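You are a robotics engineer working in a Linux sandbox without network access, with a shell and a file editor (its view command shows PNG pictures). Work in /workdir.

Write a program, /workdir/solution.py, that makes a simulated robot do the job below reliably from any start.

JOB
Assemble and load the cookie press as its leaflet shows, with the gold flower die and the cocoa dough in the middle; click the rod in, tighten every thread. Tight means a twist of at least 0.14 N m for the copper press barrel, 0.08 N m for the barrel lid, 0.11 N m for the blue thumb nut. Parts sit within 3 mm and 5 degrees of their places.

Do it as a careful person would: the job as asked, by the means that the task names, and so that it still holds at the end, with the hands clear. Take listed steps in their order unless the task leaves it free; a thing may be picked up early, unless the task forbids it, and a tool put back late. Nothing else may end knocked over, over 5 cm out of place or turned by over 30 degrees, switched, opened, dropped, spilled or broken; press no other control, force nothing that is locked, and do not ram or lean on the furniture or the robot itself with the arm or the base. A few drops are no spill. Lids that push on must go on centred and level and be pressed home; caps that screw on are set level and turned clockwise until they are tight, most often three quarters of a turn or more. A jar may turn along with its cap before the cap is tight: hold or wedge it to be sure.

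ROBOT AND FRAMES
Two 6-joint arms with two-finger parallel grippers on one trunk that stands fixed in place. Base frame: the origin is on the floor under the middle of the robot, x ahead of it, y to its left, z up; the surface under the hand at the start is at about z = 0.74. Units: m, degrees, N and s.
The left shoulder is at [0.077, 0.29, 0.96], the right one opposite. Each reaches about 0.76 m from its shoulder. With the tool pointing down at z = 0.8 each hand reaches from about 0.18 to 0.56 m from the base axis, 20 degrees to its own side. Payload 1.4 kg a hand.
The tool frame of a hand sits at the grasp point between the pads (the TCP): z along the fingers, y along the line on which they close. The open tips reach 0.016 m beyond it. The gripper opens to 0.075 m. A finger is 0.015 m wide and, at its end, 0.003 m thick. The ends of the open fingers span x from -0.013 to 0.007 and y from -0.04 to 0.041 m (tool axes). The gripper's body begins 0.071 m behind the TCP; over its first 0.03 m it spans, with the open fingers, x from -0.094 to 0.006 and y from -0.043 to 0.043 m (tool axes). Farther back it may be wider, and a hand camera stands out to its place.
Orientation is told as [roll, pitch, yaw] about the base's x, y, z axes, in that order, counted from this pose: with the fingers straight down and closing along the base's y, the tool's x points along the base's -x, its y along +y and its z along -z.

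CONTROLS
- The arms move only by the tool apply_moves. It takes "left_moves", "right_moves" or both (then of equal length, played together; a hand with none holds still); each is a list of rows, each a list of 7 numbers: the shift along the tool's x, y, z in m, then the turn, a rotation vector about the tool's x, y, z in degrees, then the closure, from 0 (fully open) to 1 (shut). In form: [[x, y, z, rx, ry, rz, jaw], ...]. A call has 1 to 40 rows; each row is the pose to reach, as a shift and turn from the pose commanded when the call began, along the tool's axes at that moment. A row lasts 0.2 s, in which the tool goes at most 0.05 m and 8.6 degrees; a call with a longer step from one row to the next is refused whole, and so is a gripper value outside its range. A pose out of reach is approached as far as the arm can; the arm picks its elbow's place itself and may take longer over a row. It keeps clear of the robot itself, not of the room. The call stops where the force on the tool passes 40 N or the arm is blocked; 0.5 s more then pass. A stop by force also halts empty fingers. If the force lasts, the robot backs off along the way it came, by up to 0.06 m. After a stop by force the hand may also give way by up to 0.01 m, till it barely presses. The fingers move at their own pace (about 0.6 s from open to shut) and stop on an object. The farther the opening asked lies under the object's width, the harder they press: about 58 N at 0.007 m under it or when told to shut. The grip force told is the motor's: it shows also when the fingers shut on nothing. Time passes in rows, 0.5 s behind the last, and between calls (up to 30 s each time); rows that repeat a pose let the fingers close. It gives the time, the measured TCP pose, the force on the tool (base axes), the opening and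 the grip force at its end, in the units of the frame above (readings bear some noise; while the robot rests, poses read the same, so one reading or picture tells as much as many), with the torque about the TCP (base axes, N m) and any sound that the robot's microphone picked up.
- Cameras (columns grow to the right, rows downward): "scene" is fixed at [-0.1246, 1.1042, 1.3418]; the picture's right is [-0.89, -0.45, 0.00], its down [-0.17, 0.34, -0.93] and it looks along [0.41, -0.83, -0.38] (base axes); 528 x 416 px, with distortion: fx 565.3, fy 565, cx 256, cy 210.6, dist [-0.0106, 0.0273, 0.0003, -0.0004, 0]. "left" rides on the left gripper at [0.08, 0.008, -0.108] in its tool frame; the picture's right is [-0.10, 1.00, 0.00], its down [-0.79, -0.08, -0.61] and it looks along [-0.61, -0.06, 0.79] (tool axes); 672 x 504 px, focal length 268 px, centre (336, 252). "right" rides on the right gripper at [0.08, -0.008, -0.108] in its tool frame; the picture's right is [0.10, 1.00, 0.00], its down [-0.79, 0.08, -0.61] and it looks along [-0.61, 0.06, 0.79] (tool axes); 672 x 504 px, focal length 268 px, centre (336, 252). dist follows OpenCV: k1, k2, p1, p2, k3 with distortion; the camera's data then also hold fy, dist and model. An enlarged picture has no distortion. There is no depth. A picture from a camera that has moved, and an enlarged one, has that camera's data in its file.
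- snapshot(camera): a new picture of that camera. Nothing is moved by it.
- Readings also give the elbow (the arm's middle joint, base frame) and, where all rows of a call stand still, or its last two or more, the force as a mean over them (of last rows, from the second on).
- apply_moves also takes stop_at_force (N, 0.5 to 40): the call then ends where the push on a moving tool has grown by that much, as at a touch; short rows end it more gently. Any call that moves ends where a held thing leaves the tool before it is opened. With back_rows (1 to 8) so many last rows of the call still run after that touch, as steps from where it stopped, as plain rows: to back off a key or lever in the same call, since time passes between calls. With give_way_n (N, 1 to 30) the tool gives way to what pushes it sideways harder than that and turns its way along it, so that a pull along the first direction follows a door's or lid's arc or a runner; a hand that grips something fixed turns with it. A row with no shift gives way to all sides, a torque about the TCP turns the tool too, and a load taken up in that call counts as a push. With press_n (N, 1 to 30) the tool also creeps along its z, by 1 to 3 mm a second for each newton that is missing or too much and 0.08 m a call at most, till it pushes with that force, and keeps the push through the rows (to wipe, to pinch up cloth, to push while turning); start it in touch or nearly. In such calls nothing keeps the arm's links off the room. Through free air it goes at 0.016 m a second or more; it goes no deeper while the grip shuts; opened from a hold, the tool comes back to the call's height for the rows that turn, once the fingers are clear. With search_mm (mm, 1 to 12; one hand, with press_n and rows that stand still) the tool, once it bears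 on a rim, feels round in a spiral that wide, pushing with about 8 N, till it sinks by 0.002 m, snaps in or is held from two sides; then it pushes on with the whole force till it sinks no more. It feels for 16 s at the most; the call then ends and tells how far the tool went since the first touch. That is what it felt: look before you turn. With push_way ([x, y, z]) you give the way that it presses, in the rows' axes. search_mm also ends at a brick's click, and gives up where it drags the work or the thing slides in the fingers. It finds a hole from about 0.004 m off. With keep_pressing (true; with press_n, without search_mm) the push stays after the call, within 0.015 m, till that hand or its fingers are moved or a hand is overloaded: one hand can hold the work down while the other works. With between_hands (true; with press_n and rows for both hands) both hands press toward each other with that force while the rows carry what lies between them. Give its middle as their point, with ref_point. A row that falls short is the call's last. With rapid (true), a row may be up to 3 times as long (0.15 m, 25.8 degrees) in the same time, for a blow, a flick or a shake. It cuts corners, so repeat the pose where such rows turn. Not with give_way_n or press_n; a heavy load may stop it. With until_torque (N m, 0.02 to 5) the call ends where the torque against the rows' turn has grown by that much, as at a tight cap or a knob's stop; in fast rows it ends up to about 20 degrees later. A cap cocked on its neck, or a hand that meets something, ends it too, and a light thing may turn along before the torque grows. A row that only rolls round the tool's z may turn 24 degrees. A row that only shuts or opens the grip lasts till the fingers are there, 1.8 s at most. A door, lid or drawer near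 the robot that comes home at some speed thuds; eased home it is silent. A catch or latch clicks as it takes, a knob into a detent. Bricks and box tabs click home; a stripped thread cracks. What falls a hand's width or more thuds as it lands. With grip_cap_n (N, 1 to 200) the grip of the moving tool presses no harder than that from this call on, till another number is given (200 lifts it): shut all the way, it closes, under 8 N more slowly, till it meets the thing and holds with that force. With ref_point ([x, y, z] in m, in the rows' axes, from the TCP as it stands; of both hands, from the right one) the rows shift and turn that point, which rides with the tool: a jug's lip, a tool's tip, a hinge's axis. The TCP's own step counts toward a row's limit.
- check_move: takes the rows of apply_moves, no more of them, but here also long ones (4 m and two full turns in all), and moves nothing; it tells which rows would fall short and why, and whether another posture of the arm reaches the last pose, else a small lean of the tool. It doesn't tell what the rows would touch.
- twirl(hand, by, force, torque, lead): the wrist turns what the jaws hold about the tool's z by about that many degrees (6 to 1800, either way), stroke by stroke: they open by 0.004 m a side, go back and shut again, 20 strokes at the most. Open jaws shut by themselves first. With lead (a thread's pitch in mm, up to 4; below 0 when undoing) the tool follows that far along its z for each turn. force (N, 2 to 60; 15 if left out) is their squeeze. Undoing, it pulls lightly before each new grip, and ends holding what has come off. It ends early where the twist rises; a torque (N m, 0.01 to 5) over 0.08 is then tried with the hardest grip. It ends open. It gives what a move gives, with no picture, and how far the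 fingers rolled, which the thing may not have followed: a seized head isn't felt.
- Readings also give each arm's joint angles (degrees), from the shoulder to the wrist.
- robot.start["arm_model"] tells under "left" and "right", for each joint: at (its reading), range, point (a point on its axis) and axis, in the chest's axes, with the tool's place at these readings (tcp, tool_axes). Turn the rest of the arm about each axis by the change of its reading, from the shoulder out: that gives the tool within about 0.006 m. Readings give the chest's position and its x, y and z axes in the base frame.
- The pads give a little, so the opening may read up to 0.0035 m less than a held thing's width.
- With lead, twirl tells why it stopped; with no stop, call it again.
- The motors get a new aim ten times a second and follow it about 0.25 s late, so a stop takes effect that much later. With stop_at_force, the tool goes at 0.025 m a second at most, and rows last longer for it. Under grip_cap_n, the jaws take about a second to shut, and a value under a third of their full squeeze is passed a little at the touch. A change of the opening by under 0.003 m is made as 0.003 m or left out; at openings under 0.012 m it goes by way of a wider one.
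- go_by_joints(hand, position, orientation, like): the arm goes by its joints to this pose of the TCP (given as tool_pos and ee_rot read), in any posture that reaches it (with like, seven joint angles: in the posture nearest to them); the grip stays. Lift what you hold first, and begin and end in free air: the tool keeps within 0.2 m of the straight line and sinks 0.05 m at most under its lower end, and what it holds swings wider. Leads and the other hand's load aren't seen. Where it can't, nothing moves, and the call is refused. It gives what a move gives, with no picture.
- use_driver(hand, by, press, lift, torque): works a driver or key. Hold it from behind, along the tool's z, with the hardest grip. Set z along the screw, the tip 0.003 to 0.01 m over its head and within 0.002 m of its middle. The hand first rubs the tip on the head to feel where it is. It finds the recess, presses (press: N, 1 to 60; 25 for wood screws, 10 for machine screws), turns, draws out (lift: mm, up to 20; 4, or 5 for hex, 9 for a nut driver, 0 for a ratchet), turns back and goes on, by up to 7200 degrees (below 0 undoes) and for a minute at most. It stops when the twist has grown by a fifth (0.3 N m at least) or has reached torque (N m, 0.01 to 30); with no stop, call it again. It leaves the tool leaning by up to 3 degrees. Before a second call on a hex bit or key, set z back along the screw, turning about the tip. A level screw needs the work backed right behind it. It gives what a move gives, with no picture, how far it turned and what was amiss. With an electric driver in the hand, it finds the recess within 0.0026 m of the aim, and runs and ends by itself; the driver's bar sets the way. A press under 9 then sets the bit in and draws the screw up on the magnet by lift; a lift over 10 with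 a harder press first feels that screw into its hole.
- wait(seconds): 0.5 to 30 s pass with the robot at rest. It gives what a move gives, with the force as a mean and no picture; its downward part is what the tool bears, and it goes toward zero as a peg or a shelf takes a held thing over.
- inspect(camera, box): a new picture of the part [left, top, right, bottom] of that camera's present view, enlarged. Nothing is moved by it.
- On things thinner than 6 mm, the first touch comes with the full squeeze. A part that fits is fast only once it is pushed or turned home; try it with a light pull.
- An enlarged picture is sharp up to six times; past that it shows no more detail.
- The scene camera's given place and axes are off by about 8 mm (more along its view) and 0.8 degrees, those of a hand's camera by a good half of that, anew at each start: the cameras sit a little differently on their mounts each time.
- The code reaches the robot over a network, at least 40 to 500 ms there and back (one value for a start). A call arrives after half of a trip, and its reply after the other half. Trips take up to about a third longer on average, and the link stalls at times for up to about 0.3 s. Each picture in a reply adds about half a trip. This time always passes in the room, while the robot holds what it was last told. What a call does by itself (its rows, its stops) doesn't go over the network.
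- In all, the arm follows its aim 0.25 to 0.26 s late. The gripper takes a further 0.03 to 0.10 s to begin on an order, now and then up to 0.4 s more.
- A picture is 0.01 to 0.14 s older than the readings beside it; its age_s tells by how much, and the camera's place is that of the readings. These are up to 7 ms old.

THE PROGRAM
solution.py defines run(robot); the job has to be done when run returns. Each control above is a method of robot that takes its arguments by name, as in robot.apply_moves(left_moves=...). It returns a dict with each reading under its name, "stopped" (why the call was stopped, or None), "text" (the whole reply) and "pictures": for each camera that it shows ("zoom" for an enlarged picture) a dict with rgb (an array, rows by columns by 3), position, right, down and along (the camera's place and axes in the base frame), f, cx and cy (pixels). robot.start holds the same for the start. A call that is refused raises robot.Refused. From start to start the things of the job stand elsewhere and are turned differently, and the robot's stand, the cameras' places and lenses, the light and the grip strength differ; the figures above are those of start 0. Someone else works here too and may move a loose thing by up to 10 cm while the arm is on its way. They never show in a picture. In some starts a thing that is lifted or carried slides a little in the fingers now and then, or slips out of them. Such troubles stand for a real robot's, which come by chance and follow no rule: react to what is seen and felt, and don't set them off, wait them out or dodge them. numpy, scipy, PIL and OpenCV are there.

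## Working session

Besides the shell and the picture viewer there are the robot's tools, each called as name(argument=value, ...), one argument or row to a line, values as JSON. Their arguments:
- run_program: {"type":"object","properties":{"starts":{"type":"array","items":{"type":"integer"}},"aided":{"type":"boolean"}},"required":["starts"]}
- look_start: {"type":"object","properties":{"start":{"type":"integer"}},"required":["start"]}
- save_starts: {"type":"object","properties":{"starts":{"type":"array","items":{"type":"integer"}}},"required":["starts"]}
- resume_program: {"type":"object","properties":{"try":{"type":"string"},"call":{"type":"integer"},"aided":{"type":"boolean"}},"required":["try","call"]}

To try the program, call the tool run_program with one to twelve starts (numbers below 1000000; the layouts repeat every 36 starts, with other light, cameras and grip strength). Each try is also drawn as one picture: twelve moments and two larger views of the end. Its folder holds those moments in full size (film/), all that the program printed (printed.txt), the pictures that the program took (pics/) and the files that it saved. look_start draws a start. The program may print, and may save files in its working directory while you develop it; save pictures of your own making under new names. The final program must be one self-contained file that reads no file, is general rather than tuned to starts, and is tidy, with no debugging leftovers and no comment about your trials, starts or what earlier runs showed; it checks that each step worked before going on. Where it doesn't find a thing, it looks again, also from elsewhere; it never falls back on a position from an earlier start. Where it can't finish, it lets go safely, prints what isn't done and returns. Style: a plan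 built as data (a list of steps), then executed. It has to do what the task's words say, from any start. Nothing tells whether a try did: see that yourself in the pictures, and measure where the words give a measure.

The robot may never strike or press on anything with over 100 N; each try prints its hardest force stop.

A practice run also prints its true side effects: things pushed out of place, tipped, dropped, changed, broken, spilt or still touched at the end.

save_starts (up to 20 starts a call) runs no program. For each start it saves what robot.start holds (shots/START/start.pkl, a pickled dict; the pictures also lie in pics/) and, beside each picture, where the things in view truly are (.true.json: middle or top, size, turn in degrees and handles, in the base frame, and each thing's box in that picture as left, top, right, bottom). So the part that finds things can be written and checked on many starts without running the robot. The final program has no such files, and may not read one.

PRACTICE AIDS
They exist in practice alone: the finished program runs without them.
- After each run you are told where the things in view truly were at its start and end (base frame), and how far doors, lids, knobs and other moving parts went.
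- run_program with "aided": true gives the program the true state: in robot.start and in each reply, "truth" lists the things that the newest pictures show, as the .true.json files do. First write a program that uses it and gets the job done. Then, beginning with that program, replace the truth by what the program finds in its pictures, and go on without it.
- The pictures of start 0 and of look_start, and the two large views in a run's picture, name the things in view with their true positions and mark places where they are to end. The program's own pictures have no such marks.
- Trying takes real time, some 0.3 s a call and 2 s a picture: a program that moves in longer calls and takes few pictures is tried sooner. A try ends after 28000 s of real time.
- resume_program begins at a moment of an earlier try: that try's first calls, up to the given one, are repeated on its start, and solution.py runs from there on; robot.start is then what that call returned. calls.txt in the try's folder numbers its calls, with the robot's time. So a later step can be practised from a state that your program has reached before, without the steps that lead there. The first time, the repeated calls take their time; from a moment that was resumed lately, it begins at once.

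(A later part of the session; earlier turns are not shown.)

```bash
cd /workdir && cat src/planner.py src/hands.py
```

```text
SHAFT_HOLDS = np.array([pose(0.16 * UP, hand_axes(yaw, -lean)) @ pose([0, 0, -0.006]) for yaw in range(0, 360, 10) for lean in (86, 92)])


def azimuth(way):
    return math.degrees(math.atan2(way[1], way[0]))


class Move:
    """One way to carry a part: the arm, the part's pose as it is taken, the grasp, and the pose that it is brought to."""

    def __init__(self, cost, arm=None, start=None, grasp=None, end=None):
        self.cost, self.arm, self.start, self.grasp, self.end = cost, arm, start, grasp, end


class Planner:
    """Chooses arms, grasps and places."""

    def __init__(self, world):
        self.world = world
        self.site = None

    def awkwardness(self, arm, tools, rise, width, ignore=()):
        """A cost for each tool pose; infinite where it, or the pose that much above it, is out of the question."""
        flat = tools.reshape(-1, 4, 4)
        both = np.stack([flat, flat + pose(rise * UP) - np.eye(4)])
        q, room = arm.chain.solve(both)
        room = room.min(0)
        cost = np.full(len(flat), np.inf)
        fit = np.flatnonzero((room > 0.05) & (flat[:, 2, 2] < 0.1))
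        if len(fit):
            clear = self.world.clearance(arm, q[:, fit], width, ignore=ignore, alone=True).min(0)
            lean = np.degrees(np.arccos(-flat[fit, 2, 2].clip(-1, 1)))
            camera = (both[1, fit] @ arm.mount)[:, 0, 3]
            cost[fit] = np.where(clear > 0.003, (lean / 20) ** 2 + 0.02 / np.maximum(clear, 0.001) + 0.15 / room[fit]
                                 + 0.3 * q[0, fit, 5] ** 2 + 0.7 * (q[0, fit, 4] - math.pi / 2) ** 2
                                 + 100 * np.maximum(0.18 - camera, 0), np.inf)
        return cost.reshape(tools.shape[:-2])

    def handling(self, arm, thing, T):
        """For each of the part's grasps: the cost of holding it at T, and the turn of T about its own axis that is best for that."""
        part = PARTS[thing.name]
        poses = T @ part.turns
        ignore = [thing] + (self.world.pressed if self.world.on_press(thing.middle(T)) else [])
        cost = self.awkwardness(arm, poses @ part.grasps[:, None], part.rise, opening_for(thing), ignore) + part.askew / 10
        return cost.min(1), poses[np.arange(len(poses)), cost.argmin(1)]

    def fitting(self, arm, thing, ends):
        """For each of the part's grasps: the cost of putting it into the press, and the best of the poses at its entry."""
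        part = PARTS[thing.name]
        rise = max(self.world.top() - ends[0, 2, 3], 0) + 0.012
        cost = self.awkwardness(arm, ends @ part.grasps[:, None], rise, part.opening, [thing] + self.world.pressed)
        cost[~part.fit] = np.inf
        return cost.min(1), ends[cost.argmin(1)]

    def best_move(self, thing, starts, ends):
        """The cheapest pairing of what handling or fitting gave for each arm."""
        moves = [Move(here[k] + there[k], arm, start[k], grasp, end[k])
                 for arm, (here, start), (there, end) in zip(self.world.arms, starts, ends)
                 for k, grasp in enumerate(PARTS[thing.name].grasps)]
        return min(moves, key=lambda move: move.cost)

    def each_arm(self, method, *arguments):
        return [method(arm, *arguments) for arm in self.world.arms]

    def free_spots(self, thing, obstacles, margin, spacing):
        points = GRID[::spacing, ::spacing].reshape(-1, 2)
        points = np.c_[points, np.full(len(points), TABLE + 0.003)]
        room = np.min([other.distance(points) for other in obstacles if other is not thing], 0)
        return points[(self.world.inside(points) > margin + 0.015) & (room > margin)] - 0.003 * UP

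    def lies(self, thing, worker):
        """Poses on free spots of the table, handy for the working arm, in which a part can be left."""
        half = {"barrel": 0.03, "handle": 0.03}.get(thing.name, thing.body[0][0].radius)
        spots = self.free_spots(thing, self.world.standing(), half + 0.018, 6)
        spots = spots[np.linalg.norm(spots - self.site, axis=1) > 0.09 + half]
        far = [np.linalg.norm(spots - arm.base, axis=1) for arm in (worker, self.world.other(worker))]
        order, chosen = np.argsort(np.abs(far[0] - 0.4) + np.maximum(far[1] - 0.48, 0) * 0.5), []
        for spot in spots[order]:
            if len(chosen) < 14 and all(np.linalg.norm(spot - other) > 0.035 for other in chosen):
                chosen.append(spot)
        if thing.name not in ("barrel", "handle"):
            return [pose(spot) for spot in chosen]
        flat = LOOKS[thing.name].lies[0]
        found = [T @ flat for spot in chosen for T in spun(pose(spot), azimuth(worker.base - spot) + np.arange(-90, 91, 30))]
        others = [other for other in self.world.standing() if other is not thing]
        return [T for T in found if min(other.distance(thing.corners(T)).min() for other in others) > 0.012
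                and self.world.inside(thing.corners(T)).min() > 0.025]

    def detour(self, thing, worker, ends):
        """The best move to a free spot from which the part can then be brought to the ends; its cost counts both legs."""
        starts, best = self.each_arm(self.handling, thing, thing.T), Move(np.inf)
        for lie in self.lies(thing, worker):
            there = self.each_arm(self.handling, thing, lie)
            move = self.best_move(thing, starts, there)
            move.cost = 3.5 + 0.3 * move.cost + self.best_move(thing, there, ends).cost
            best = min(best, move, key=lambda move: move.cost)
        return best

    def sweep(self, arm, thing, point, other=None):
        """The widest range of yaws, clockwise, through which an upright hand can turn a part at a point.

        other gives the joint angles of the other arm if it is near."""
        yaws = azimuth(point - arm.base) + np.arange(140, -141, -5)
        q, room = arm.chain.solve(spun(pose(point), yaws) @ top_grasps(PARTS[thing.name].tip, [0])[0])
        width = PARTS[thing.name].opening
        ignore = [thing] + [near for near in self.world.standing() if np.linalg.norm((near.middle() - point)[:2]) < 0.03]
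        good = (room > 0.12) & (self.world.clearance(arm, q, width, ignore=ignore, alone=True) > 0.012)
        if other is not None:
            good &= self.world.apart(arm, q, width, other) > 0.012
        runs, count = ndimage.label(good)
        return yaws[runs == np.argmax(np.bincount(runs[good]))] if count else yaws[:0]

    def hold(self, worker, point, ignore):
        """The cost and the pose of the best hold that the other hand can take of the rod while the nut is screwed on."""
        holder, nut = self.world.other(worker), self.world.named("nut")
        tools = pose(point) @ SHAFT_HOLDS
        q, room = holder.chain.solve(np.stack([tools @ pose([0, 0, -back]) for back in (0, 0.02, 0.06)]))
        best = np.inf, None
        for k in np.flatnonzero(room.min(0) > 0.06):
            clear = self.world.clearance(holder, q[:, k], PARTS["rod"].opening, ignore=ignore, alone=True).min()
            strokes = self.sweep(worker, nut, point + PARTS["nut"].rest * UP, q[0, k]) if clear > 0.005 else []
            if len(strokes) > 10:
                cost = 80 / len(strokes) + 0.15 / room[:, k].min() + 0.01 / clear + 0.7 * (q[0, k, 4] - math.pi / 2) ** 2
                best = min(best, (cost, tools[k]), key=lambda entry: entry[0])
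        return best

    def reach(self, thing, worker, parts, site=None):
        """The cost of taking a part when its turn comes: with those before it gone, and the press at the site if one is given.

        The rod cannot be put down on the way, so the same hand has to get it into the press."""
        world, now = self.world, self.world.things
        world.things = [other for other in now if other.name != "foot" and other not in parts[:parts.index(thing)]]
        if site is not None:
            world.things.append(Thing("press", pose(site), [FOOT] if thing.name in ("die", "barrel") else WHOLE_PRESS))
        costs = []
        for arm in world.arms:
            cost = self.handling(arm, thing, thing.T)[0]
            if thing.name == "rod" and site is not None:
                ends = pose(site + PARTS["rod"].entry * UP) @ TURNS @ PARTS["rod"].grasps[:, None]
                cost = cost + self.awkwardness(arm, ends, 0.02, 0.02, world.things[-1:]).min(1) - 4 * (arm is not worker)
            costs.append(cost.min() + 4 * (arm is not worker))
        world.things = now
        return min(*costs, 60)

    def choose_site(self):
        """Where the press is built, by which arm, and the parts that have to be cleared away from there first."""
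        world = self.world
        foot = world.named("foot")
        parts = [thing for name in list(PARTS)[1:] for thing in world.things if thing.name == name]
        loose = [thing for thing in parts if thing.name in ("barrel", "piston", "lid", "handle", "nut")]
        spots = self.free_spots(foot, [thing for thing in world.things if thing not in loose], 0.052, 4)
        crowd = sum(np.clip((0.1 - thing.distance(spots + 0.005 * UP)) / 0.03, 0, 1.5) for thing in loose)
        ranked = []
        for worker in world.arms:
            far = [np.linalg.norm((spots - arm.base)[:, :2], axis=1) for arm in (worker, world.other(worker))]
            cost = ((far[0] - 0.3) / 0.035) ** 2 + (np.maximum(0.54 - far[1], 0) / 0.03) ** 2 + (np.maximum(far[1] - 0.68, 0) / 0.03) ** 2
            cost += np.maximum(0.3 - spots[:, 0], 0) / 0.03 + np.maximum(0.08 - world.inside(spots), 0) / 0.02
            ranked += [(own + crowding, own, worker, spot) for own, crowding, spot in zip(cost, crowd, spots) if own < 8]
        unhindered = {(thing, arm): self.reach(thing, arm, parts) for thing in parts for arm in {entry[2] for entry in ranked}}
        best, tried = (np.inf,), []
        for _, cost, worker, spot in sorted(ranked, key=lambda entry: entry[0]):
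            if len(tried) == 14 or any(np.linalg.norm(spot - other) < 0.02 for other in tried):
                continue
            tried.append(spot)
            cost += self.hold(worker, spot, loose + [foot])[0]
            cost += 0.3 * self.awkwardness(worker, spun(pose(spot), SPINS) @ PARTS["foot"].grasps[1], 0.03, 0.073, loose + [foot]).min()
            in_the_way = []
            for thing in parts if np.isfinite(cost) else []:
                reach = self.reach(thing, worker, parts, spot)
                if thing in loose and (reach > unhindered[thing, worker] + 5 or thing.distance(spot + 0.005 * UP) < 0.062):
                    in_the_way.append(thing)
                cost += 0.4 * (unhindered[thing, worker] + 6 if thing in in_the_way else reach)
            best = min(best, (cost, spot, worker, in_the_way), key=lambda entry: entry[0])
        if not np.isfinite(best[0]):
            raise Trouble("there is no room to build the press")
        self.site = best[1]
        return best[2:]


def opening_for(thing):
    return 0.06 if thing.name == "handle" else PARTS[thing.name].opening


ON_TABLE = np.array([0.004, 0.004, 0.002, 0.004, 0.004, 0.004])
NEARBY = np.array([0.0015, 0.0015, 0.0015, 0.004, 0.004, 0.004])
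PERCHED = np.array([0.002, 0.002, 0.003, 0.03, 0.03, 0.004])
IN_HAND = np.array([0.002, 0.0006, 0.002, 0.012, 0.03, 0.01])
SLIPPED = np.array([0.008, 0.002, 0.008, 0.03, 0.15, 0.03])
PAD = np.array([0, 0, 0.012])


def upright(T, position):
    return pose(position, rot(swing(T[:3, 2], UP)) @ T[:3, :3])


def tilt(T):
    return math.degrees(math.acos(min(T[2, 2], 1)))


class Hands:
    """Looking closely, taking, carrying, setting down and turning."""

    def __init__(self, world):
        self.world = world

    def close_up(self, arm, thing, margin):
        corners = thing.corners(self.world.pose_of(thing))
        return arm.picture(corners + margin * unit(corners - corners.mean(0)))

    def spot(self, arm, thing, spread=ON_TABLE, least=0.4):
        """Measure where a thing stands. A lying barrel is also tried end for end."""
        picture, guesses = self.close_up(arm, thing, 2.5 * spread[0]), [thing.T]
        if thing.name == "handle" or tilt(thing.T) > 45:
            spread = np.r_[spread[:5], 12 * spread[5]]
        if tilt(thing.T) > 45:
            guesses.append(turned(thing.T, math.pi * UP, thing.middle()))
        fits = [self.world.find(picture, thing, spread, guess=guess) for guess in guesses]
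        fit = max(filter(None, fits), key=lambda fit: fit.merit, default=None)
        if fit is None or fit.support < least:
            raise Lost(thing, "where it was")
        self.world.move(thing, fit.T)

    def feel(self, arm):
        """Measure how the held part lies in the fingers."""
        thing = arm.held
        if abs(arm.width + 0.0015 - PARTS[thing.name].width) > 0.006:
            raise Lost(thing, "in the fingers")
        picture = self.close_up(arm, thing, 0.008)
        fit = self.world.find(picture, thing, IN_HAND, arm.tool[:3, :3])
        if fit is None or fit.support < 0.5:
            fits = [fit, self.world.find(picture, thing, SLIPPED, arm.tool[:3, :3], count=8)]
            fit = max(filter(None, fits), key=lambda fit: fit.merit, default=None)
        if fit is None or fit.support < 0.25:
            raise Lost(thing, "in the fingers")
        thing.grip = inv(arm.tool) @ fit.T

    def approach(self, arm, goal, rise, opening=None):
        """Go to a pose that much above the goal, with the other hand out of the way."""
        if not self.world.other(arm).anchored:
            self.world.park(self.world.other(arm))
        if opening:
            arm.open_on_the_way(opening)
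        self.world.travel(arm, shifted(goal, rise * UP))

    def rise(self, arm, height):
        """Go straight up, as far as the arm reaches."""
        for share in (1, 0.75, 0.5, 0.25):
            goal = shifted(arm.tool, share * height * UP)
            if arm.chain.solve(goal)[1] > 0.02:
                return arm.slide(goal, speed=0.012)

    def shut(self, arm, thing, force):
        """Close the fingers on a part; gives its pose in the hand."""
        part = PARTS[thing.name]
        if force:
            arm.set_jaw(0, force)
        else:
            arm.pinch(part.width)
        if abs(arm.width + 0.0015 - part.width) > 0.004 or arm.squeeze < 0.8:
            arm.set_jaw(opening_for(thing))
            raise Lost(thing, "between the fingers")
        grip = inv(arm.tool) @ thing.T
        return shifted(grip, [0, -apply(grip, apply(inv(grip), PAD) * UP)[1], 0])

    def take(self, thing, move):
        """Take a part and lift it clear."""
        arm, part = move.arm, PARTS[thing.name]
        self.approach(arm, move.start @ move.grasp, part.rise, opening_for(thing))
        planned = inv(thing.T) @ move.start
        for spread in (ON_TABLE, NEARBY):
            before = thing.T
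            self.spot(arm, thing, np.maximum(spread, PERCHED) if self.world.on_press(thing.middle()) else spread)
            if gap(before, thing.T)[1] > 25:
                raise Trouble(f"the {thing.name} lies the other way round")
            arm.slide(thing.T @ planned @ move.grasp, within=0.0009, point=PAD)
        thing.T = thing.T @ planned
        thing.grip, arm.held = self.shut(arm, thing, part.force), thing
        self.rise(arm, part.rise)
        self.feel(arm)

    def bring(self, arm, T, within=None):
        """Take the held part straight to a pose."""
        arm.slide(T @ inv(arm.held.grip), within, arm.held.grip[:3, 3])

    def lower(self, arm, start, end, step):
        """Take the held part down in steps, until it bears on something. Gives the height that it has got to."""
        thing, forces = arm.held, [arm.force[2]]
        for share in np.linspace(0, 1, int((start[2, 3] - end[2, 3]) / step + 0.5) + 1)[1:]:
            goal = between(start, end, share)
            arm.follow(arm.line(goal @ inv(thing.grip)), 0.003, learn=False)
            arm.expect_free()
            lag, felt = self.world.pose_of(thing)[2, 3] - goal[2, 3], arm.force[2] - np.median(forces)
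            if lag > 0.004 or lag + felt / 1000 > 0.0045:
                break
            forces.append(arm.force[2])
        arm.relax()
        return self.world.pose_of(thing)[2, 3]

    def let_go(self, arm, opening):
        thing = arm.held
        self.world.pose_of(thing)
        arm.set_jaw(opening)
        arm.held = thing.grip = None

    def set_down(self, arm, T):
        """Put the held part on the table."""
        thing, part = arm.held, PARTS[arm.held.name]
        self.approach(arm, T @ inv(thing.grip), part.rise)
        self.feel(arm)
        self.bring(arm, shifted(T, 0.006 * UP), 0.002)
        self.lower(arm, shifted(T, 0.006 * UP), shifted(T, -0.009 * UP), 0.003)
        self.let_go(arm, part.opening)
        thing.T = pose([*thing.T[:2, 3], T[2, 3]], T[:3, :3])
        self.rise(arm, part.rise)
        self.spot(arm, thing)

    def turn_to(self, arm, thing, yaw):
        """Swing the open hand round a part on the press to a yaw, and shut it there. Gives the part's pose in the hand."""
        part, point = PARTS[thing.name], thing.T[:3, 3]
        grasp = top_grasps(part.tip, [0])[0]
        outward = azimuth(point - arm.base)
        now = outward + wrap(rpy(arm.tool[:3, :3])[2] - outward, 360)
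        if abs(now - yaw) > 5:
            path = spun(pose(point), np.linspace(now, yaw, int(abs(now - yaw) / 3) + 2)[1:]) @ grasp
            arm.follow(arm.chain.solve(path)[0], 0.06, steady=True, rapid=True)
            arm.expect_free()
        self.spot(arm, thing, NEARBY, 0.3)
        thing.T = spun(pose(thing.T[:3, 3]), [yaw])[0]
        arm.slide(thing.T @ grasp, within=0.0012, point=PAD)
        return self.shut(arm, thing, THREADS[thing.name].force)

    def twist(self, arm, thing, grip, angles, push, limit):
        """Turn a part clockwise to each of the angles, pushing the harder the more it resists.

        Gives the twist if that passed the limit or the press began to shift, else None."""
        start, pitch = thing.T, THREADS[thing.name].pitch

        def path(a, b):
            angles = np.linspace(a, b, int(abs(b - a) / 3) + 2)[1:]
            parts = [shifted(T, -pitch * angle / 360 * UP) for T, angle in zip(spun(start, -angles), angles)]
            return arm.chain.solve(np.array(parts) @ inv(grip))[0]

        gone, twist, ended = 0.0, 0.0, False
        if push:
            arm.follow(path(0, 0), 0.02, steady=True, push=push)
        for angle in angles:
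            push = min(push * (1.15 if twist > 0.6 * limit else 1), 26)
            arm.follow(path(gone, angle), 0.03 if push else 0.05, steady=True, push=push, rapid=not push)
            arm.expect_free()
            gone, twist, now = angle, arm.torque[2], arm.tool @ grip
            if twist > limit:
                twist = (twist + arm.rest().torque[2]) / 2
            ended = twist > limit or np.linalg.norm((now - start)[:2, 3]) > 0.005 or tilt(now) > 3
            if ended:
                break
        gone -= wrap(math.degrees(angle_about(UP, start[:3, 0], now[:3, 0])) + gone, 360)
        if push or ended:
            arm.follow(path(gone, gone), 0.02, steady=True, push=push / 2)
        thing.T, thing.screwed = shifted(start, -pitch * gone / 360 * UP), thing.screwed + gone
        return twist if ended else None
```

```bash
cd /workdir && cat src/job.py; cat mk.py; cat exp/dev.py
```

```text
PLAN = [
    ("survey", "table"),
    ("stand", "foot"),
    ("insert", "die"),
    ("insert", "barrel"),
    ("screw", "barrel"),
    ("insert", "honey"),
    ("insert", "cocoa"),
    ("insert", "honey"),
    ("insert", "piston"),
    ("insert", "rod"),
    ("click", "rod"),
    ("insert", "lid"),
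    ("screw", "lid"),
    ("insert", "handle"),
    ("insert", "nut"),
    ("screw", "nut"),
    ("leave", "press"),
]
ATTEMPTS = 6
DOUGH_BED, DOUGH_STEP = 0.02, 0.0294
PALM_POINT = np.array([-0.044, 0, -0.071])
SECOND_TRIES = np.array([(0, 0), (1, 0), (-1, 0), (0, 0), (0.5, 1), (-0.5, -1)]) * 0.0013


class Job:
    """The steps of the plan. Each can be begun again after trouble."""

    def __init__(self, robot):
        self.world = World(robot)
        self.eyes, self.planner, self.hands = Eyes(self.world), Planner(self.world), Hands(self.world)
        self.worker = self.foot = None

    def do(self, action, name):
        trouble = None
        for _ in range(ATTEMPTS):
            try:
                if trouble:
                    self.recover(trouble)
                return getattr(self, action)(name)
            except (Trouble, self.world.robot.Refused) as error:
                print(f"{action} {name}: {error}")
                trouble = error
        raise trouble

    def loose(self, name):
        """The part of that name that is still to be put into the press."""
        things = [thing for thing in self.world.things if thing.name == name and thing not in self.world.pressed]
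        return max(things, key=lambda thing: (thing.grip is not None, self.world.on_press(thing.middle())))

    def survey(self, _):
        pictures = []
        for arm in self.world.arms:
            if arm.mount is arm.told_mount and not arm.find_mount(arm.adopt(self.world.robot.start["pictures"][arm.side])):
                arm.find_mount(arm.picture())
        for arm in self.world.arms[::-1]:
            pictures += self.eyes.look_round(arm, SURVEY[arm.side])
        missing = self.eyes.take_stock(pictures)
        if missing:
            for arm in self.world.arms[::-1]:
                pictures += self.eyes.look_round(arm, np.array(SURVEY[arm.side]) + [10, -3, 6, -6, 0, -20])
            missing = self.eyes.take_stock(pictures)
        if missing:
            raise Trouble("not found: " + ", ".join(missing))

    def carrier(self, thing):
        return next((arm for arm in self.world.arms if arm.held is thing), None)

    def put_aside(self, thing, move):
        if not np.isfinite(move.cost):
            raise Trouble(f"neither hand can get at the {thing.name}")
        self.hands.take(thing, move)
        self.hands.set_down(move.arm, move.end)

    def stand(self, name):
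        """Put the foot where one hand can work from above and the other reach in from the side."""
        world, planner = self.world, self.planner
        self.foot, world.pressed = world.named(name), []
        self.worker, in_the_way = planner.choose_site()
        for thing in in_the_way:
            anywhere = [(np.zeros(len(PARTS[thing.name].grasps)), PARTS[thing.name].grasps)] * 2
            self.put_aside(thing, planner.detour(thing, self.worker, anywhere))
        if np.linalg.norm((self.foot.T[:3, 3] - planner.site)[:2]) > 0.012:
            ends = planner.each_arm(planner.handling, self.foot, pose(planner.site))
            move = planner.best_move(self.foot, planner.each_arm(planner.handling, self.foot, self.foot.T), ends)
            if not np.isfinite(move.cost):
                self.put_aside(self.foot, planner.detour(self.foot, self.worker, ends))
                move = planner.best_move(self.foot, planner.each_arm(planner.handling, self.foot, self.foot.T), ends)
            self.put_aside(self.foot, move)
        world.pressed = [self.foot]

    def entries(self, thing):
        """Poses in which a part can go into the press; the handle has to fit the square, and leave the rod free to be held."""
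        entry = pose(apply(self.foot.T, PARTS[thing.name].entry * UP))
        if thing.name != "handle":
            return entry @ TURNS
        ends = spun(entry, azimuth(self.world.named("rod").T[:3, 0]) + np.arange(0, 360, 90))
        costs = []
        for end in ends[:2]:
            self.world.things.append(Thing("handle", shifted(end, (PARTS["handle"].rest - PARTS["handle"].entry) * UP)))
            costs.append(self.planner.hold(self.worker, self.foot.T[:3, 3], self.world.pressed + [thing])[0])
            self.world.things.pop()
        return ends[np.tile(np.array(costs) <= min(costs) + 2, 2)]

    def fetch(self, thing):
        """Take a part in a grasp in which it can go into the press, by way of a free spot if that is easier."""
        planner = self.planner
        ends = planner.each_arm(planner.fitting, thing, self.entries(thing))
        for last in (False, True):
            move = planner.best_move(thing, planner.each_arm(planner.handling, thing, thing.T), ends)
            aside = Move(np.inf) if last or move.cost < 7 or thing.name == "rod" else planner.detour(thing, self.worker, ends)
            if np.isfinite(move.cost) and move.cost <= aside.cost:
                return self.hands.take(thing, move)
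            self.put_aside(thing, aside)

    def line_up(self, arm, thing):
        """Look at the press past the held part. Gives the part's poses at its entry and where it is let go."""
        world, hands, part = self.world, self.hands, PARTS[thing.name]
        ends = self.entries(thing)
        over = max(world.top() - ends[0, 2, 3], 0) + 0.008
        tools = ends @ inv(thing.grip)
        costs = self.planner.awkwardness(arm, tools, over, arm.width, [thing] + world.pressed)
        views = np.array([[shifted(tool, over * UP + part.view[0] * np.cross(tool[:3, 1], UP) + side * part.view[1] * tool[:3, 1])
                           for side in (1, -1)] for tool in tools])
        costs = costs[:, None] + 0.3 * self.planner.awkwardness(arm, views, 0, arm.width, [thing] + world.pressed)
        if not np.isfinite(costs.min()):
            raise Trouble(f"the {thing.name} cannot be put in as it is held")
        best = np.unravel_index(costs.argmin(), costs.shape)
        hands.approach(arm, views[best], 0)
        hands.feel(arm)
        hands.spot(arm, self.foot, least=0.3)
        axes, target = ends[best[0], :3, :3], self.foot
        if thing.name in ("rod", "lid", "handle", "nut"):
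            target = world.named("piston" if thing.name == "rod" else "rod")
            hands.spot(arm, target, np.array([0.0015, 0.0015, 0.001, 0.015, 0.015, 0.3]), 0.25)
        if thing.name == "handle":
            self.read_square(arm, target)
            axes = rot(UP * wrap(angle_about(UP, axes[:, 0], target.T[:3, 0]), math.pi / 2)) @ axes
        level = apply(inv(target.T), self.foot.T[:3, 3])[2]
        entry = pose(apply(target.T, (level + max(part.entry, 0.21 * (thing.name == "lid"))) * UP), axes)
        entry[2, 3] = self.foot.T[2, 3] + part.entry
        base = self.foot if thing.name == "lid" else target
        end = pose([*apply(base.T, (part.release[0] + (base is target) * level) * UP)[:2], self.foot.T[2, 3] + part.release[0]], axes)
        arm.slide(shifted(entry, over * UP) @ inv(thing.grip), speed=0.012)
        return entry, end

    def read_square(self, arm, rod):
        """Measure how the square on the rod is turned."""
        square, body = Thing("square", rod.T, [SQUARE]), rod.body
        rod.body = [solid for solid in body if solid[0] is not SQUARE]
        picture = self.hands.close_up(arm, square, 0.012)
        fits = [self.world.find(picture, square, [0.0003] * 3 + [0.002, 0.002, 0.2], guess=T, count=1) for T in spun(rod.T, range(0, 90, 15))]
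        rod.body = body
        fit = max(filter(None, fits), key=lambda fit: fit.support, default=None)
        if fit:
            rod.T = pose(rod.T[:3, 3], fit.T[:3, :3])

    def insert(self, name):
        """Put a part into the press."""
        world, hands, part = self.world, self.hands, PARTS[name]
        thing = self.loose(name)
        if not self.carrier(thing):
            if world.on_press(thing.middle()) and self.in_place(thing):
                return
            self.fetch(thing)
        arm = self.carrier(thing)
        for shift in SECOND_TRIES:
            entry, end = self.line_up(arm, thing)
            shift = shift[0] * np.cross(arm.tool[:3, 1], UP) + shift[1] * arm.tool[:3, 1]
            hands.bring(arm, shifted(entry, shift + 0.003 * UP))
            hands.feel(arm)
            hands.bring(arm, shifted(entry, shift), 0.0006)
            reached = hands.lower(arm, shifted(entry, shift), shifted(end, shift), 0.002 if part.entry > 0.21 or name == "rod" else 0.003)
            if reached - self.foot.T[2, 3] < part.release[1]:
                break
            hands.rise(arm, world.top() + 0.008 - reached)
        else:
            raise Trouble(f"the {name} does not go in")
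        hands.let_go(arm, 0.03 if name == "piston" else min(part.opening + 0.006, 0.075))
        thing.T = pose([*end[:2, 3], self.foot.T[2, 3] + self.rest_height(thing)], end[:3, :3])
        lowest = apply(arm.tool, [0, 0, 0.016])[2]
        hands.rise(arm, max(world.top(), thing.corners()[:, 2].max()) + 0.012 - lowest)
        if not self.in_place(thing, arm):
            raise Lost(thing, "in its place")

    def rest_height(self, thing):
        return PARTS[thing.name].rest or DOUGH_BED + DOUGH_STEP * sum(PARTS[other.name].force is None for other in self.world.pressed)

    def peer(self, aside, turn):
        """Bring the working hand's camera over the press, at a distance from its axis."""
        arm, axis = self.worker, self.foot.T[:3, 3] * [1, 1, 0]
        yaws = azimuth(axis - arm.base) + turn + np.arange(-30, 31, 15)
        tools = np.array([pose(axis + (0.08 - aside) * heading(yaw) + (self.world.top() + 0.035) * UP, hand_axes(yaw, -lean))
                          for yaw in yaws for lean in (0, 15, 30)])
        costs = self.planner.awkwardness(arm, tools, 0, 0.075)
        if np.isfinite(costs.min()):
            self.hands.approach(arm, tools[costs.argmin()], 0, 0.075)
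        return arm

    def in_place(self, thing, arm=None):
        """Look, if need be from several sides, whether a part lies where it should in the press; if so it belongs to it from now on."""
        world, brittle, before = self.world, PARTS[thing.name].force is None, thing.T
        world.pressed.append(thing)
        height = self.rest_height(thing) - DOUGH_STEP * brittle
        thing.T = upright(before, apply(self.foot.T, height * UP))
        views = [(0.012, 0), (0.012, 60), (0.012, -60)] if brittle else [(0.07, 0), (0.07, 70), (0.05, -70)]
        for view in ([None] if arm and not brittle else []) + views:
            eye = self.peer(*view) if view else arm
            try:
                self.hands.spot(eye, self.foot, least=0.3)
                self.hands.spot(eye, thing, PERCHED, 0.35)
            except Lost:
                continue
            at = inv(self.foot.T) @ thing.T
            if abs(at[2, 3] - height) < (0.008 if brittle else 0.003) and np.linalg.norm(at[:2, 3]) < 0.004 and tilt(at) < (9 if brittle else 4.5):
                return True
        world.pressed.remove(thing)
        return False

    def click(self, name):
        """Tap the rod home with the palm, a little harder each time; a lasting push would crush the dough."""
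        rod, arm = self.world.named(name), self.worker
        tools = pose(apply(rod.T, [0, 0, 0.106])) @ TURNS @ pose(axes=FINGERS_DOWN) @ pose(-PALM_POINT)
        costs = self.planner.awkwardness(arm, tools, 0.08, 0.075, self.world.pressed)
        if not np.isfinite(costs.min()):
            raise Trouble("the hand cannot get over the rod")
        self.hands.approach(arm, tools[costs.argmin()], 0.08, 0.075)
        self.hands.spot(arm, self.foot, least=0.3)
        ready = pose(apply(rod.T, [0, 0, 0.106]), tools[costs.argmin(), :3, :3]) @ pose(-PALM_POINT)
        arm.heard = ""
        for depth in np.arange(0.02, 0.049, 0.002):
            arm.slide(ready, within=0.0015, point=PALM_POINT)
            arm.relax()
            arm.send(np.array([arm.chain.solve(shifted(arm.chain.forward(arm.aim), -depth * UP))[0], arm.aim]))
            if "snap" in arm.heard or "click" in arm.heard:
                rod.T = shifted(rod.T, -0.002 * UP)
                return self.hands.rise(arm, 0.08)
        raise Trouble("the rod did not click")

    def hold_rod(self):
        """Take hold of the rod under the handle with the other hand, so that it cannot turn with the nut."""
        world, hands, rod = self.world, self.hands, self.world.named("rod")
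        holder = world.other(self.worker)
        cost, tool = self.planner.hold(self.worker, self.foot.T[:3, 3], [self.foot, rod, world.named("piston")])
        if not np.isfinite(cost):
            raise Trouble("the other hand cannot reach the rod")
        hands.approach(holder, tool @ pose([0, 0, -0.06]), 0, PARTS["rod"].opening)
        for back, spread in ((0.025, 1.3 * ON_TABLE), (0, NEARBY)):
            hands.spot(holder, self.foot, spread, 0.3)
            goal = pose(apply(self.foot.T, 0.16 * UP), tool[:3, :3]) @ pose([0, 0, -0.006 - back])
            holder.slide(goal, within=0.001 + back / 10, point=PAD)
        holder.anchored = True
        hands.shut(holder, rod, FULL_GRIP)
        return holder.q

    def release_rod(self):
        holder = self.world.other(self.worker)
        if holder.anchored:
            holder.set_jaw(PARTS["rod"].opening)
            holder.slide(holder.tool @ pose([0, 0, -0.06]))
            holder.anchored = False

    def screw(self, name):
        """Run a part down its thread stroke by stroke and tighten it, pushing so that the foot cannot turn along."""
        world, hands, arm = self.world, self.hands, self.worker
        thing, part, thread = world.named(name), PARTS[name], THREADS[name]
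        other = self.hold_rod() if name == "nut" else None
        yaws = self.planner.sweep(arm, thing, thing.T[:3, 3], other)
        if len(yaws) < 8:
            raise Trouble(f"there is no room to turn the {name}")
        grasp = spun(np.eye(4), yaws[:1])[0] @ top_grasps(part.tip, [0])[0]
        hands.approach(arm, pose(thing.T[:3, 3]) @ grasp, world.top() + 0.01 - thing.T[2, 3] - part.tip, part.opening)
        hands.spot(arm, self.foot, least=0.3)
        arm.slide(pose(thing.T[:3, 3]) @ grasp)
        sweep, stiff, tight = yaws[0] - yaws[-1], False, False
        while not tight:
            left = 360 * thread.turns - 40 - thing.screwed
            if left < -400:
                raise Trouble(f"the {name} does not get tight")
            if left > 20 and not stiff:
                stroke = min(left, sweep)
                grip = hands.turn_to(arm, thing, yaws[0] - (sweep - stroke) / 2)
                angles = np.linspace(0, stroke, int(stroke / (45 if thread.push else 110)) + 2)[1:]
                stiff = hands.twist(arm, thing, grip, angles, thread.push, 0.6 * thread.twist) is not None
            else:
                stroke = min(70, sweep)
                grip = hands.turn_to(arm, thing, yaws[0] - (sweep - stroke) / 2)
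                twist = hands.twist(arm, thing, grip, np.arange(5, stroke + 1, 5), 1.3 * thread.push, thread.twist)
                stiff, tight = False, twist is not None and twist > thread.twist
            arm.set_jaw(part.opening)
        hands.rise(arm, world.top() + 0.012 - apply(arm.tool, [0, 0, 0.016])[2])
        self.release_rod()
        self.check_seat(thing)

    def check_seat(self, thing):
        """A part that got tight has to be at the end of its thread; the barrel and the lid are then one with the foot."""
        seat = THREADS[thing.name].seat
        for view in (None, (0.07, 0), (0.07, 70)):
            arm = self.peer(*view) if view else self.worker
            self.hands.spot(arm, self.foot, least=0.3)
            thing.T = self.foot.T @ pose(seat * UP)
            self.hands.spot(arm, thing, PERCHED, 0.3)
            if abs((inv(self.foot.T) @ thing.T)[2, 3] - seat) < 0.002:
                break
        else:
            raise Trouble(f"the {thing.name} is not screwed home")
        if thing.name != "nut":
            self.foot.body.append((thing.body[0][0], pose(seat * UP)))
            self.world.things.remove(thing)
            self.world.pressed.remove(thing)

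    def leave(self, _):
        for arm in self.world.arms:
            self.world.park(arm)

    def recover(self, trouble):
        """Get the hands clear, put down what cannot be used as it is held, and look for what is lost."""
        world, hands = self.world, self.hands
        lost = trouble.thing if isinstance(trouble, Lost) else None
        for arm in sorted(world.arms, key=lambda arm: arm.anchored):
            if arm.anchored:
                self.release_rod()
                continue
            if arm.held and (arm.held is lost or arm.squeeze < 0.5 or abs(arm.width + 0.0015 - PARTS[arm.held.name].width) > 0.006):
                lost = arm.held
                hands.let_go(arm, PARTS[lost.name].opening)
            elif not arm.held and arm.jaw > 0.99:
                arm.set_jaw(min(arm.width + 0.016, 0.075))
            low = min(apply(arm.tool, [0, 0, 0.016])[2], arm.held.corners(world.pose_of(arm.held))[:, 2].min() if arm.held else 9)
            near = world.pressed and np.linalg.norm((arm.tool - self.foot.T)[:2, 3]) < 0.07
            if low < (world.top() + 0.008 if near else TABLE + 0.05):
                hands.rise(arm, (world.top() + 0.012 if near else TABLE + 0.055) - low)
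        if lost:
            self.find_again(lost)
        for arm in world.arms:
            if arm.held and not lost and arm.held.name != "rod":
                self.put_back(arm)

    def put_back(self, arm):
        thing = arm.held
        lies = np.array([T @ turn for T in self.planner.lies(thing, self.worker) for turn in TURNS])
        costs = self.planner.awkwardness(arm, lies @ inv(thing.grip), PARTS[thing.name].rise, opening_for(thing)) if len(lies) else [np.inf]
        if np.isfinite(min(costs)):
            self.hands.set_down(arm, lies[np.argmin(costs)])

    def find_again(self, thing):
        world = self.world
        if thing in world.pressed:
            self.eyes.look_for(self.foot)
        elif thing.name == "rod":
            holder = world.named("rod holder")
            if self.eyes.look_for(holder):
                thing.T = shifted(holder.T, 0.008 * UP)
        elif not self.eyes.look_for(thing) and not world.on_press(thing.middle()):
            raise Lost(thing, "to be seen anywhere")

    def give_up(self):
        """Leave nothing in the hands, and the hands clear."""
        for step in (lambda: self.recover(Trouble()), lambda: self.leave(None)):
            try:
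                step()
            except (Trouble, self.world.robot.Refused) as error:
                print(f"while letting go: {error}")


def run(robot):
    job = Job(robot)
    for count, (action, name) in enumerate(PLAN):
        try:
            job.do(action, name)
        except (Trouble, robot.Refused):
            job.give_up()
            print("Not done: " + ", ".join(" ".join(step) for step in PLAN[count:]))
            return
    print("The cookie press is assembled and loaded.")
import sys,base64,zlib
# mk.py exp/file.py [state.pkl]
src=''.join(open(f'/workdir/src/{m}.py').read() for m in open('/workdir/src/ORDER').read().split())
if len(sys.argv)>1:
    src+=open('/workdir/exp/dev.py').read()
    src+='STATE = %r\n'%(base64.b64encode(zlib.compress(open(sys.argv[2],'rb').read())) if len(sys.argv)>2 else None)
    src+=open(sys.argv[1]).read()
compile(src,'solution.py','exec')
open('/workdir/solution.py','w').write(src)


import pickle, time, base64, zlib, os
np.set_printoptions(precision=2, suppress=True, linewidth=200)
class Logged:
    def __init__(self, robot):
        self._r = robot; self.Refused = robot.Refused; self.start = robot.start
        self._f = open('log.pkl', 'wb'); self.n = 0; self.truth = robot.start.get('truth')
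        self._put('start', {}, robot.start)
    def _put(self, name, kw, r):
        r = dict(r); r['pictures'] = {k: {a: b for a, b in v.items() if a != 'rgb'} for k, v in (r.get('pictures') or {}).items()}
        pickle.dump((self.n, name, kw, r), self._f); self._f.flush()
    def note(self, tag, data):
        pickle.dump((self.n, 'note', tag, data), self._f); self._f.flush()
    def __getattr__(self, name):
        f = getattr(self._r, name)
        def call(**kw):
            t0 = time.time(); r = f(**kw); r['real'] = time.time() - t0; self.n += 1; self._put(name, kw, r); self.truth = r.get('truth', self.truth); return r
        return call
def say(*a): print('[%d]' % LOG.n, *a)
NAMES = {'cookie press foot': 'foot', 'flower die': 'die', 'star die': 'other die', 'ribbon die': 'other die', 'honey dough round': 'honey',
         'cocoa dough round': 'cocoa', 'press piston': 'piston', 'press handle': 'handle', 'copper press barrel': 'barrel', 'piston rod': 'rod',
         'barrel lid': 'lid', 'blue thumb nut': 'nut', 'dough plate': 'plate', 'rod holder': 'rod holder', 'die holder': 'die holder'}
def true_things(truth):
    out = []; had = set()
    for t in truth:
        n = NAMES.get(t['name']); key = (t['name'], tuple(t['centre']))
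        if not n or key in had: continue
        had.add(key)
        th = Thing(n); c = np.array(t['centre']); R = rot(UP * math.radians(t['yaw']))
        if n == 'barrel':
            R = R @ rot(UP * math.pi) @ rot([0, math.radians(88.5), 0]); th.T = pose([c[0], c[1], 0.7652] - 0.056 * R[:, 2], R)
        else:
            z = {'die': .76, 'other die': .76, 'honey': .7437, 'cocoa': .7437, 'rod': .748}.get(n, .74)
            th.T = pose([c[0], c[1], z], R @ rot(UP * math.pi / 2) if n == 'die holder' else R)
        out.append(th)
    return out
def tell_truth(*names):
    LOG.snapshot(camera='scene')
    for t in LOG.truth or []:
        if NAMES.get(t['name']) in names: say('   true', NAMES[t['name']], t['centre'], 'yaw', t['yaw'], 'tilt', t.get('tilt'), t.get('foot_top_z'))
def draw(pic, solids, covers=(), img=None, col=(255, 0, 255)):
    img = pic.rgb.copy() if img is None else img
    o, P, t, g = visible_edges(pic, solids, covers, spacing=6)
    if len(o):
        for x, y in edge_pixels(pic, [T for _, T in solids], o, P, t)[0]: cv2.circle(img, (int(x * 16), int(y * 16)), 14, col, -1, cv2.LINE_AA, 4)
    return img
_find = World.find
def find(self, picture, thing, spread, *a, **kw):
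    guess = kw.get('guess'); guess = self.pose_of(thing) if guess is None else guess
    fit = _find(self, picture, thing, spread, *a, **kw)
    if not hasattr(picture, 'n'): picture.n = LOG.n
    LOG.note('find', dict(n=picture.n, name=thing.name, C=picture.T, guess=guess, T=fit and fit.T, support=fit and fit.support, tool=picture.arm.tool, side=picture.arm.side, width=picture.arm.width, spread=spread))
    if fit and picture.zoom > 1.05:
        picture.drawn = draw(picture, thing.solids(inv(picture.T) @ fit.T), self.covers(picture, thing), getattr(picture, 'drawn', None), (0, 255, 0) if thing.grip is not None else (255, 0, 255))
        cv2.imwrite('fit_%03d.jpg' % picture.n, picture.drawn[..., ::-1])
        if VERBOSE: say('  find', thing.name, 'sup %.2f seen %.0f' % (fit.support, fit.seen * 1000), 'shift', (thing.middle(fit.T) - thing.middle(guess)) * 1000, 'turn', np.degrees(rotvec(fit.T[:3, :3] @ guess[:3, :3].T)))
    return fit
World.find = find
VERBOSE = True
class Saver(pickle.Pickler):
    def persistent_id(self, o):
        if isinstance(o, Logged): return ('robot',)
        if isinstance(o, (Turned, Block, Part)):
            for k, v in globals().items():
                if v is o: return ('global', k)
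            for k, v in PARTS.items():
                if v is o: return ('part', k)
        if isinstance(o, Picture): return ('none',)
        if isinstance(o, type) and globals().get(o.__name__) is o and o.__module__ == World.__module__: return ('global', o.__name__)
class Loader(pickle.Unpickler):
    def persistent_load(self, p):
        return LOG if p[0] == 'robot' else None if p[0] == 'none' else PARTS[p[1]] if p[0] == 'part' else globals()[p[1]]
def save_state(job, tag):
    with open('state_%s.pkl' % tag, 'wb') as f: Saver(f, 2).dump((LOG.n, job))
    say('== state', tag, 'real %.0f s' % (time.time() - T0))
def load_state():
    import io
    n, job = Loader(io.BytesIO(zlib.decompress(base64.b64decode(STATE)))).load(); LOG.n = n
    for arm in job.world.arms:
        if not hasattr(arm, 'doubt'):
            arm.doubt = np.array([np.diag([0.004, 0.25 * friction]) ** 2 for friction in FRICTION]); arm.friction = FRICTION.copy()
    return job
def begin(robot):
    global LOG, T0
    LOG = Logged(robot); T0 = time.time()
    return LOG
_send = Arm.send
def send(self, aims, **options):
    before = self.reading, self.aim, self.adrift
    _send(self, aims, **options)
    LOG.note('send', dict(side=self.side, q0=before[0], aim0=before[1], adrift=before[2], aims=aims, q1=self.reading, options=options, force=self.force, torque=self.torque, held=self.held and self.held.name))
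Arm.send = send
```

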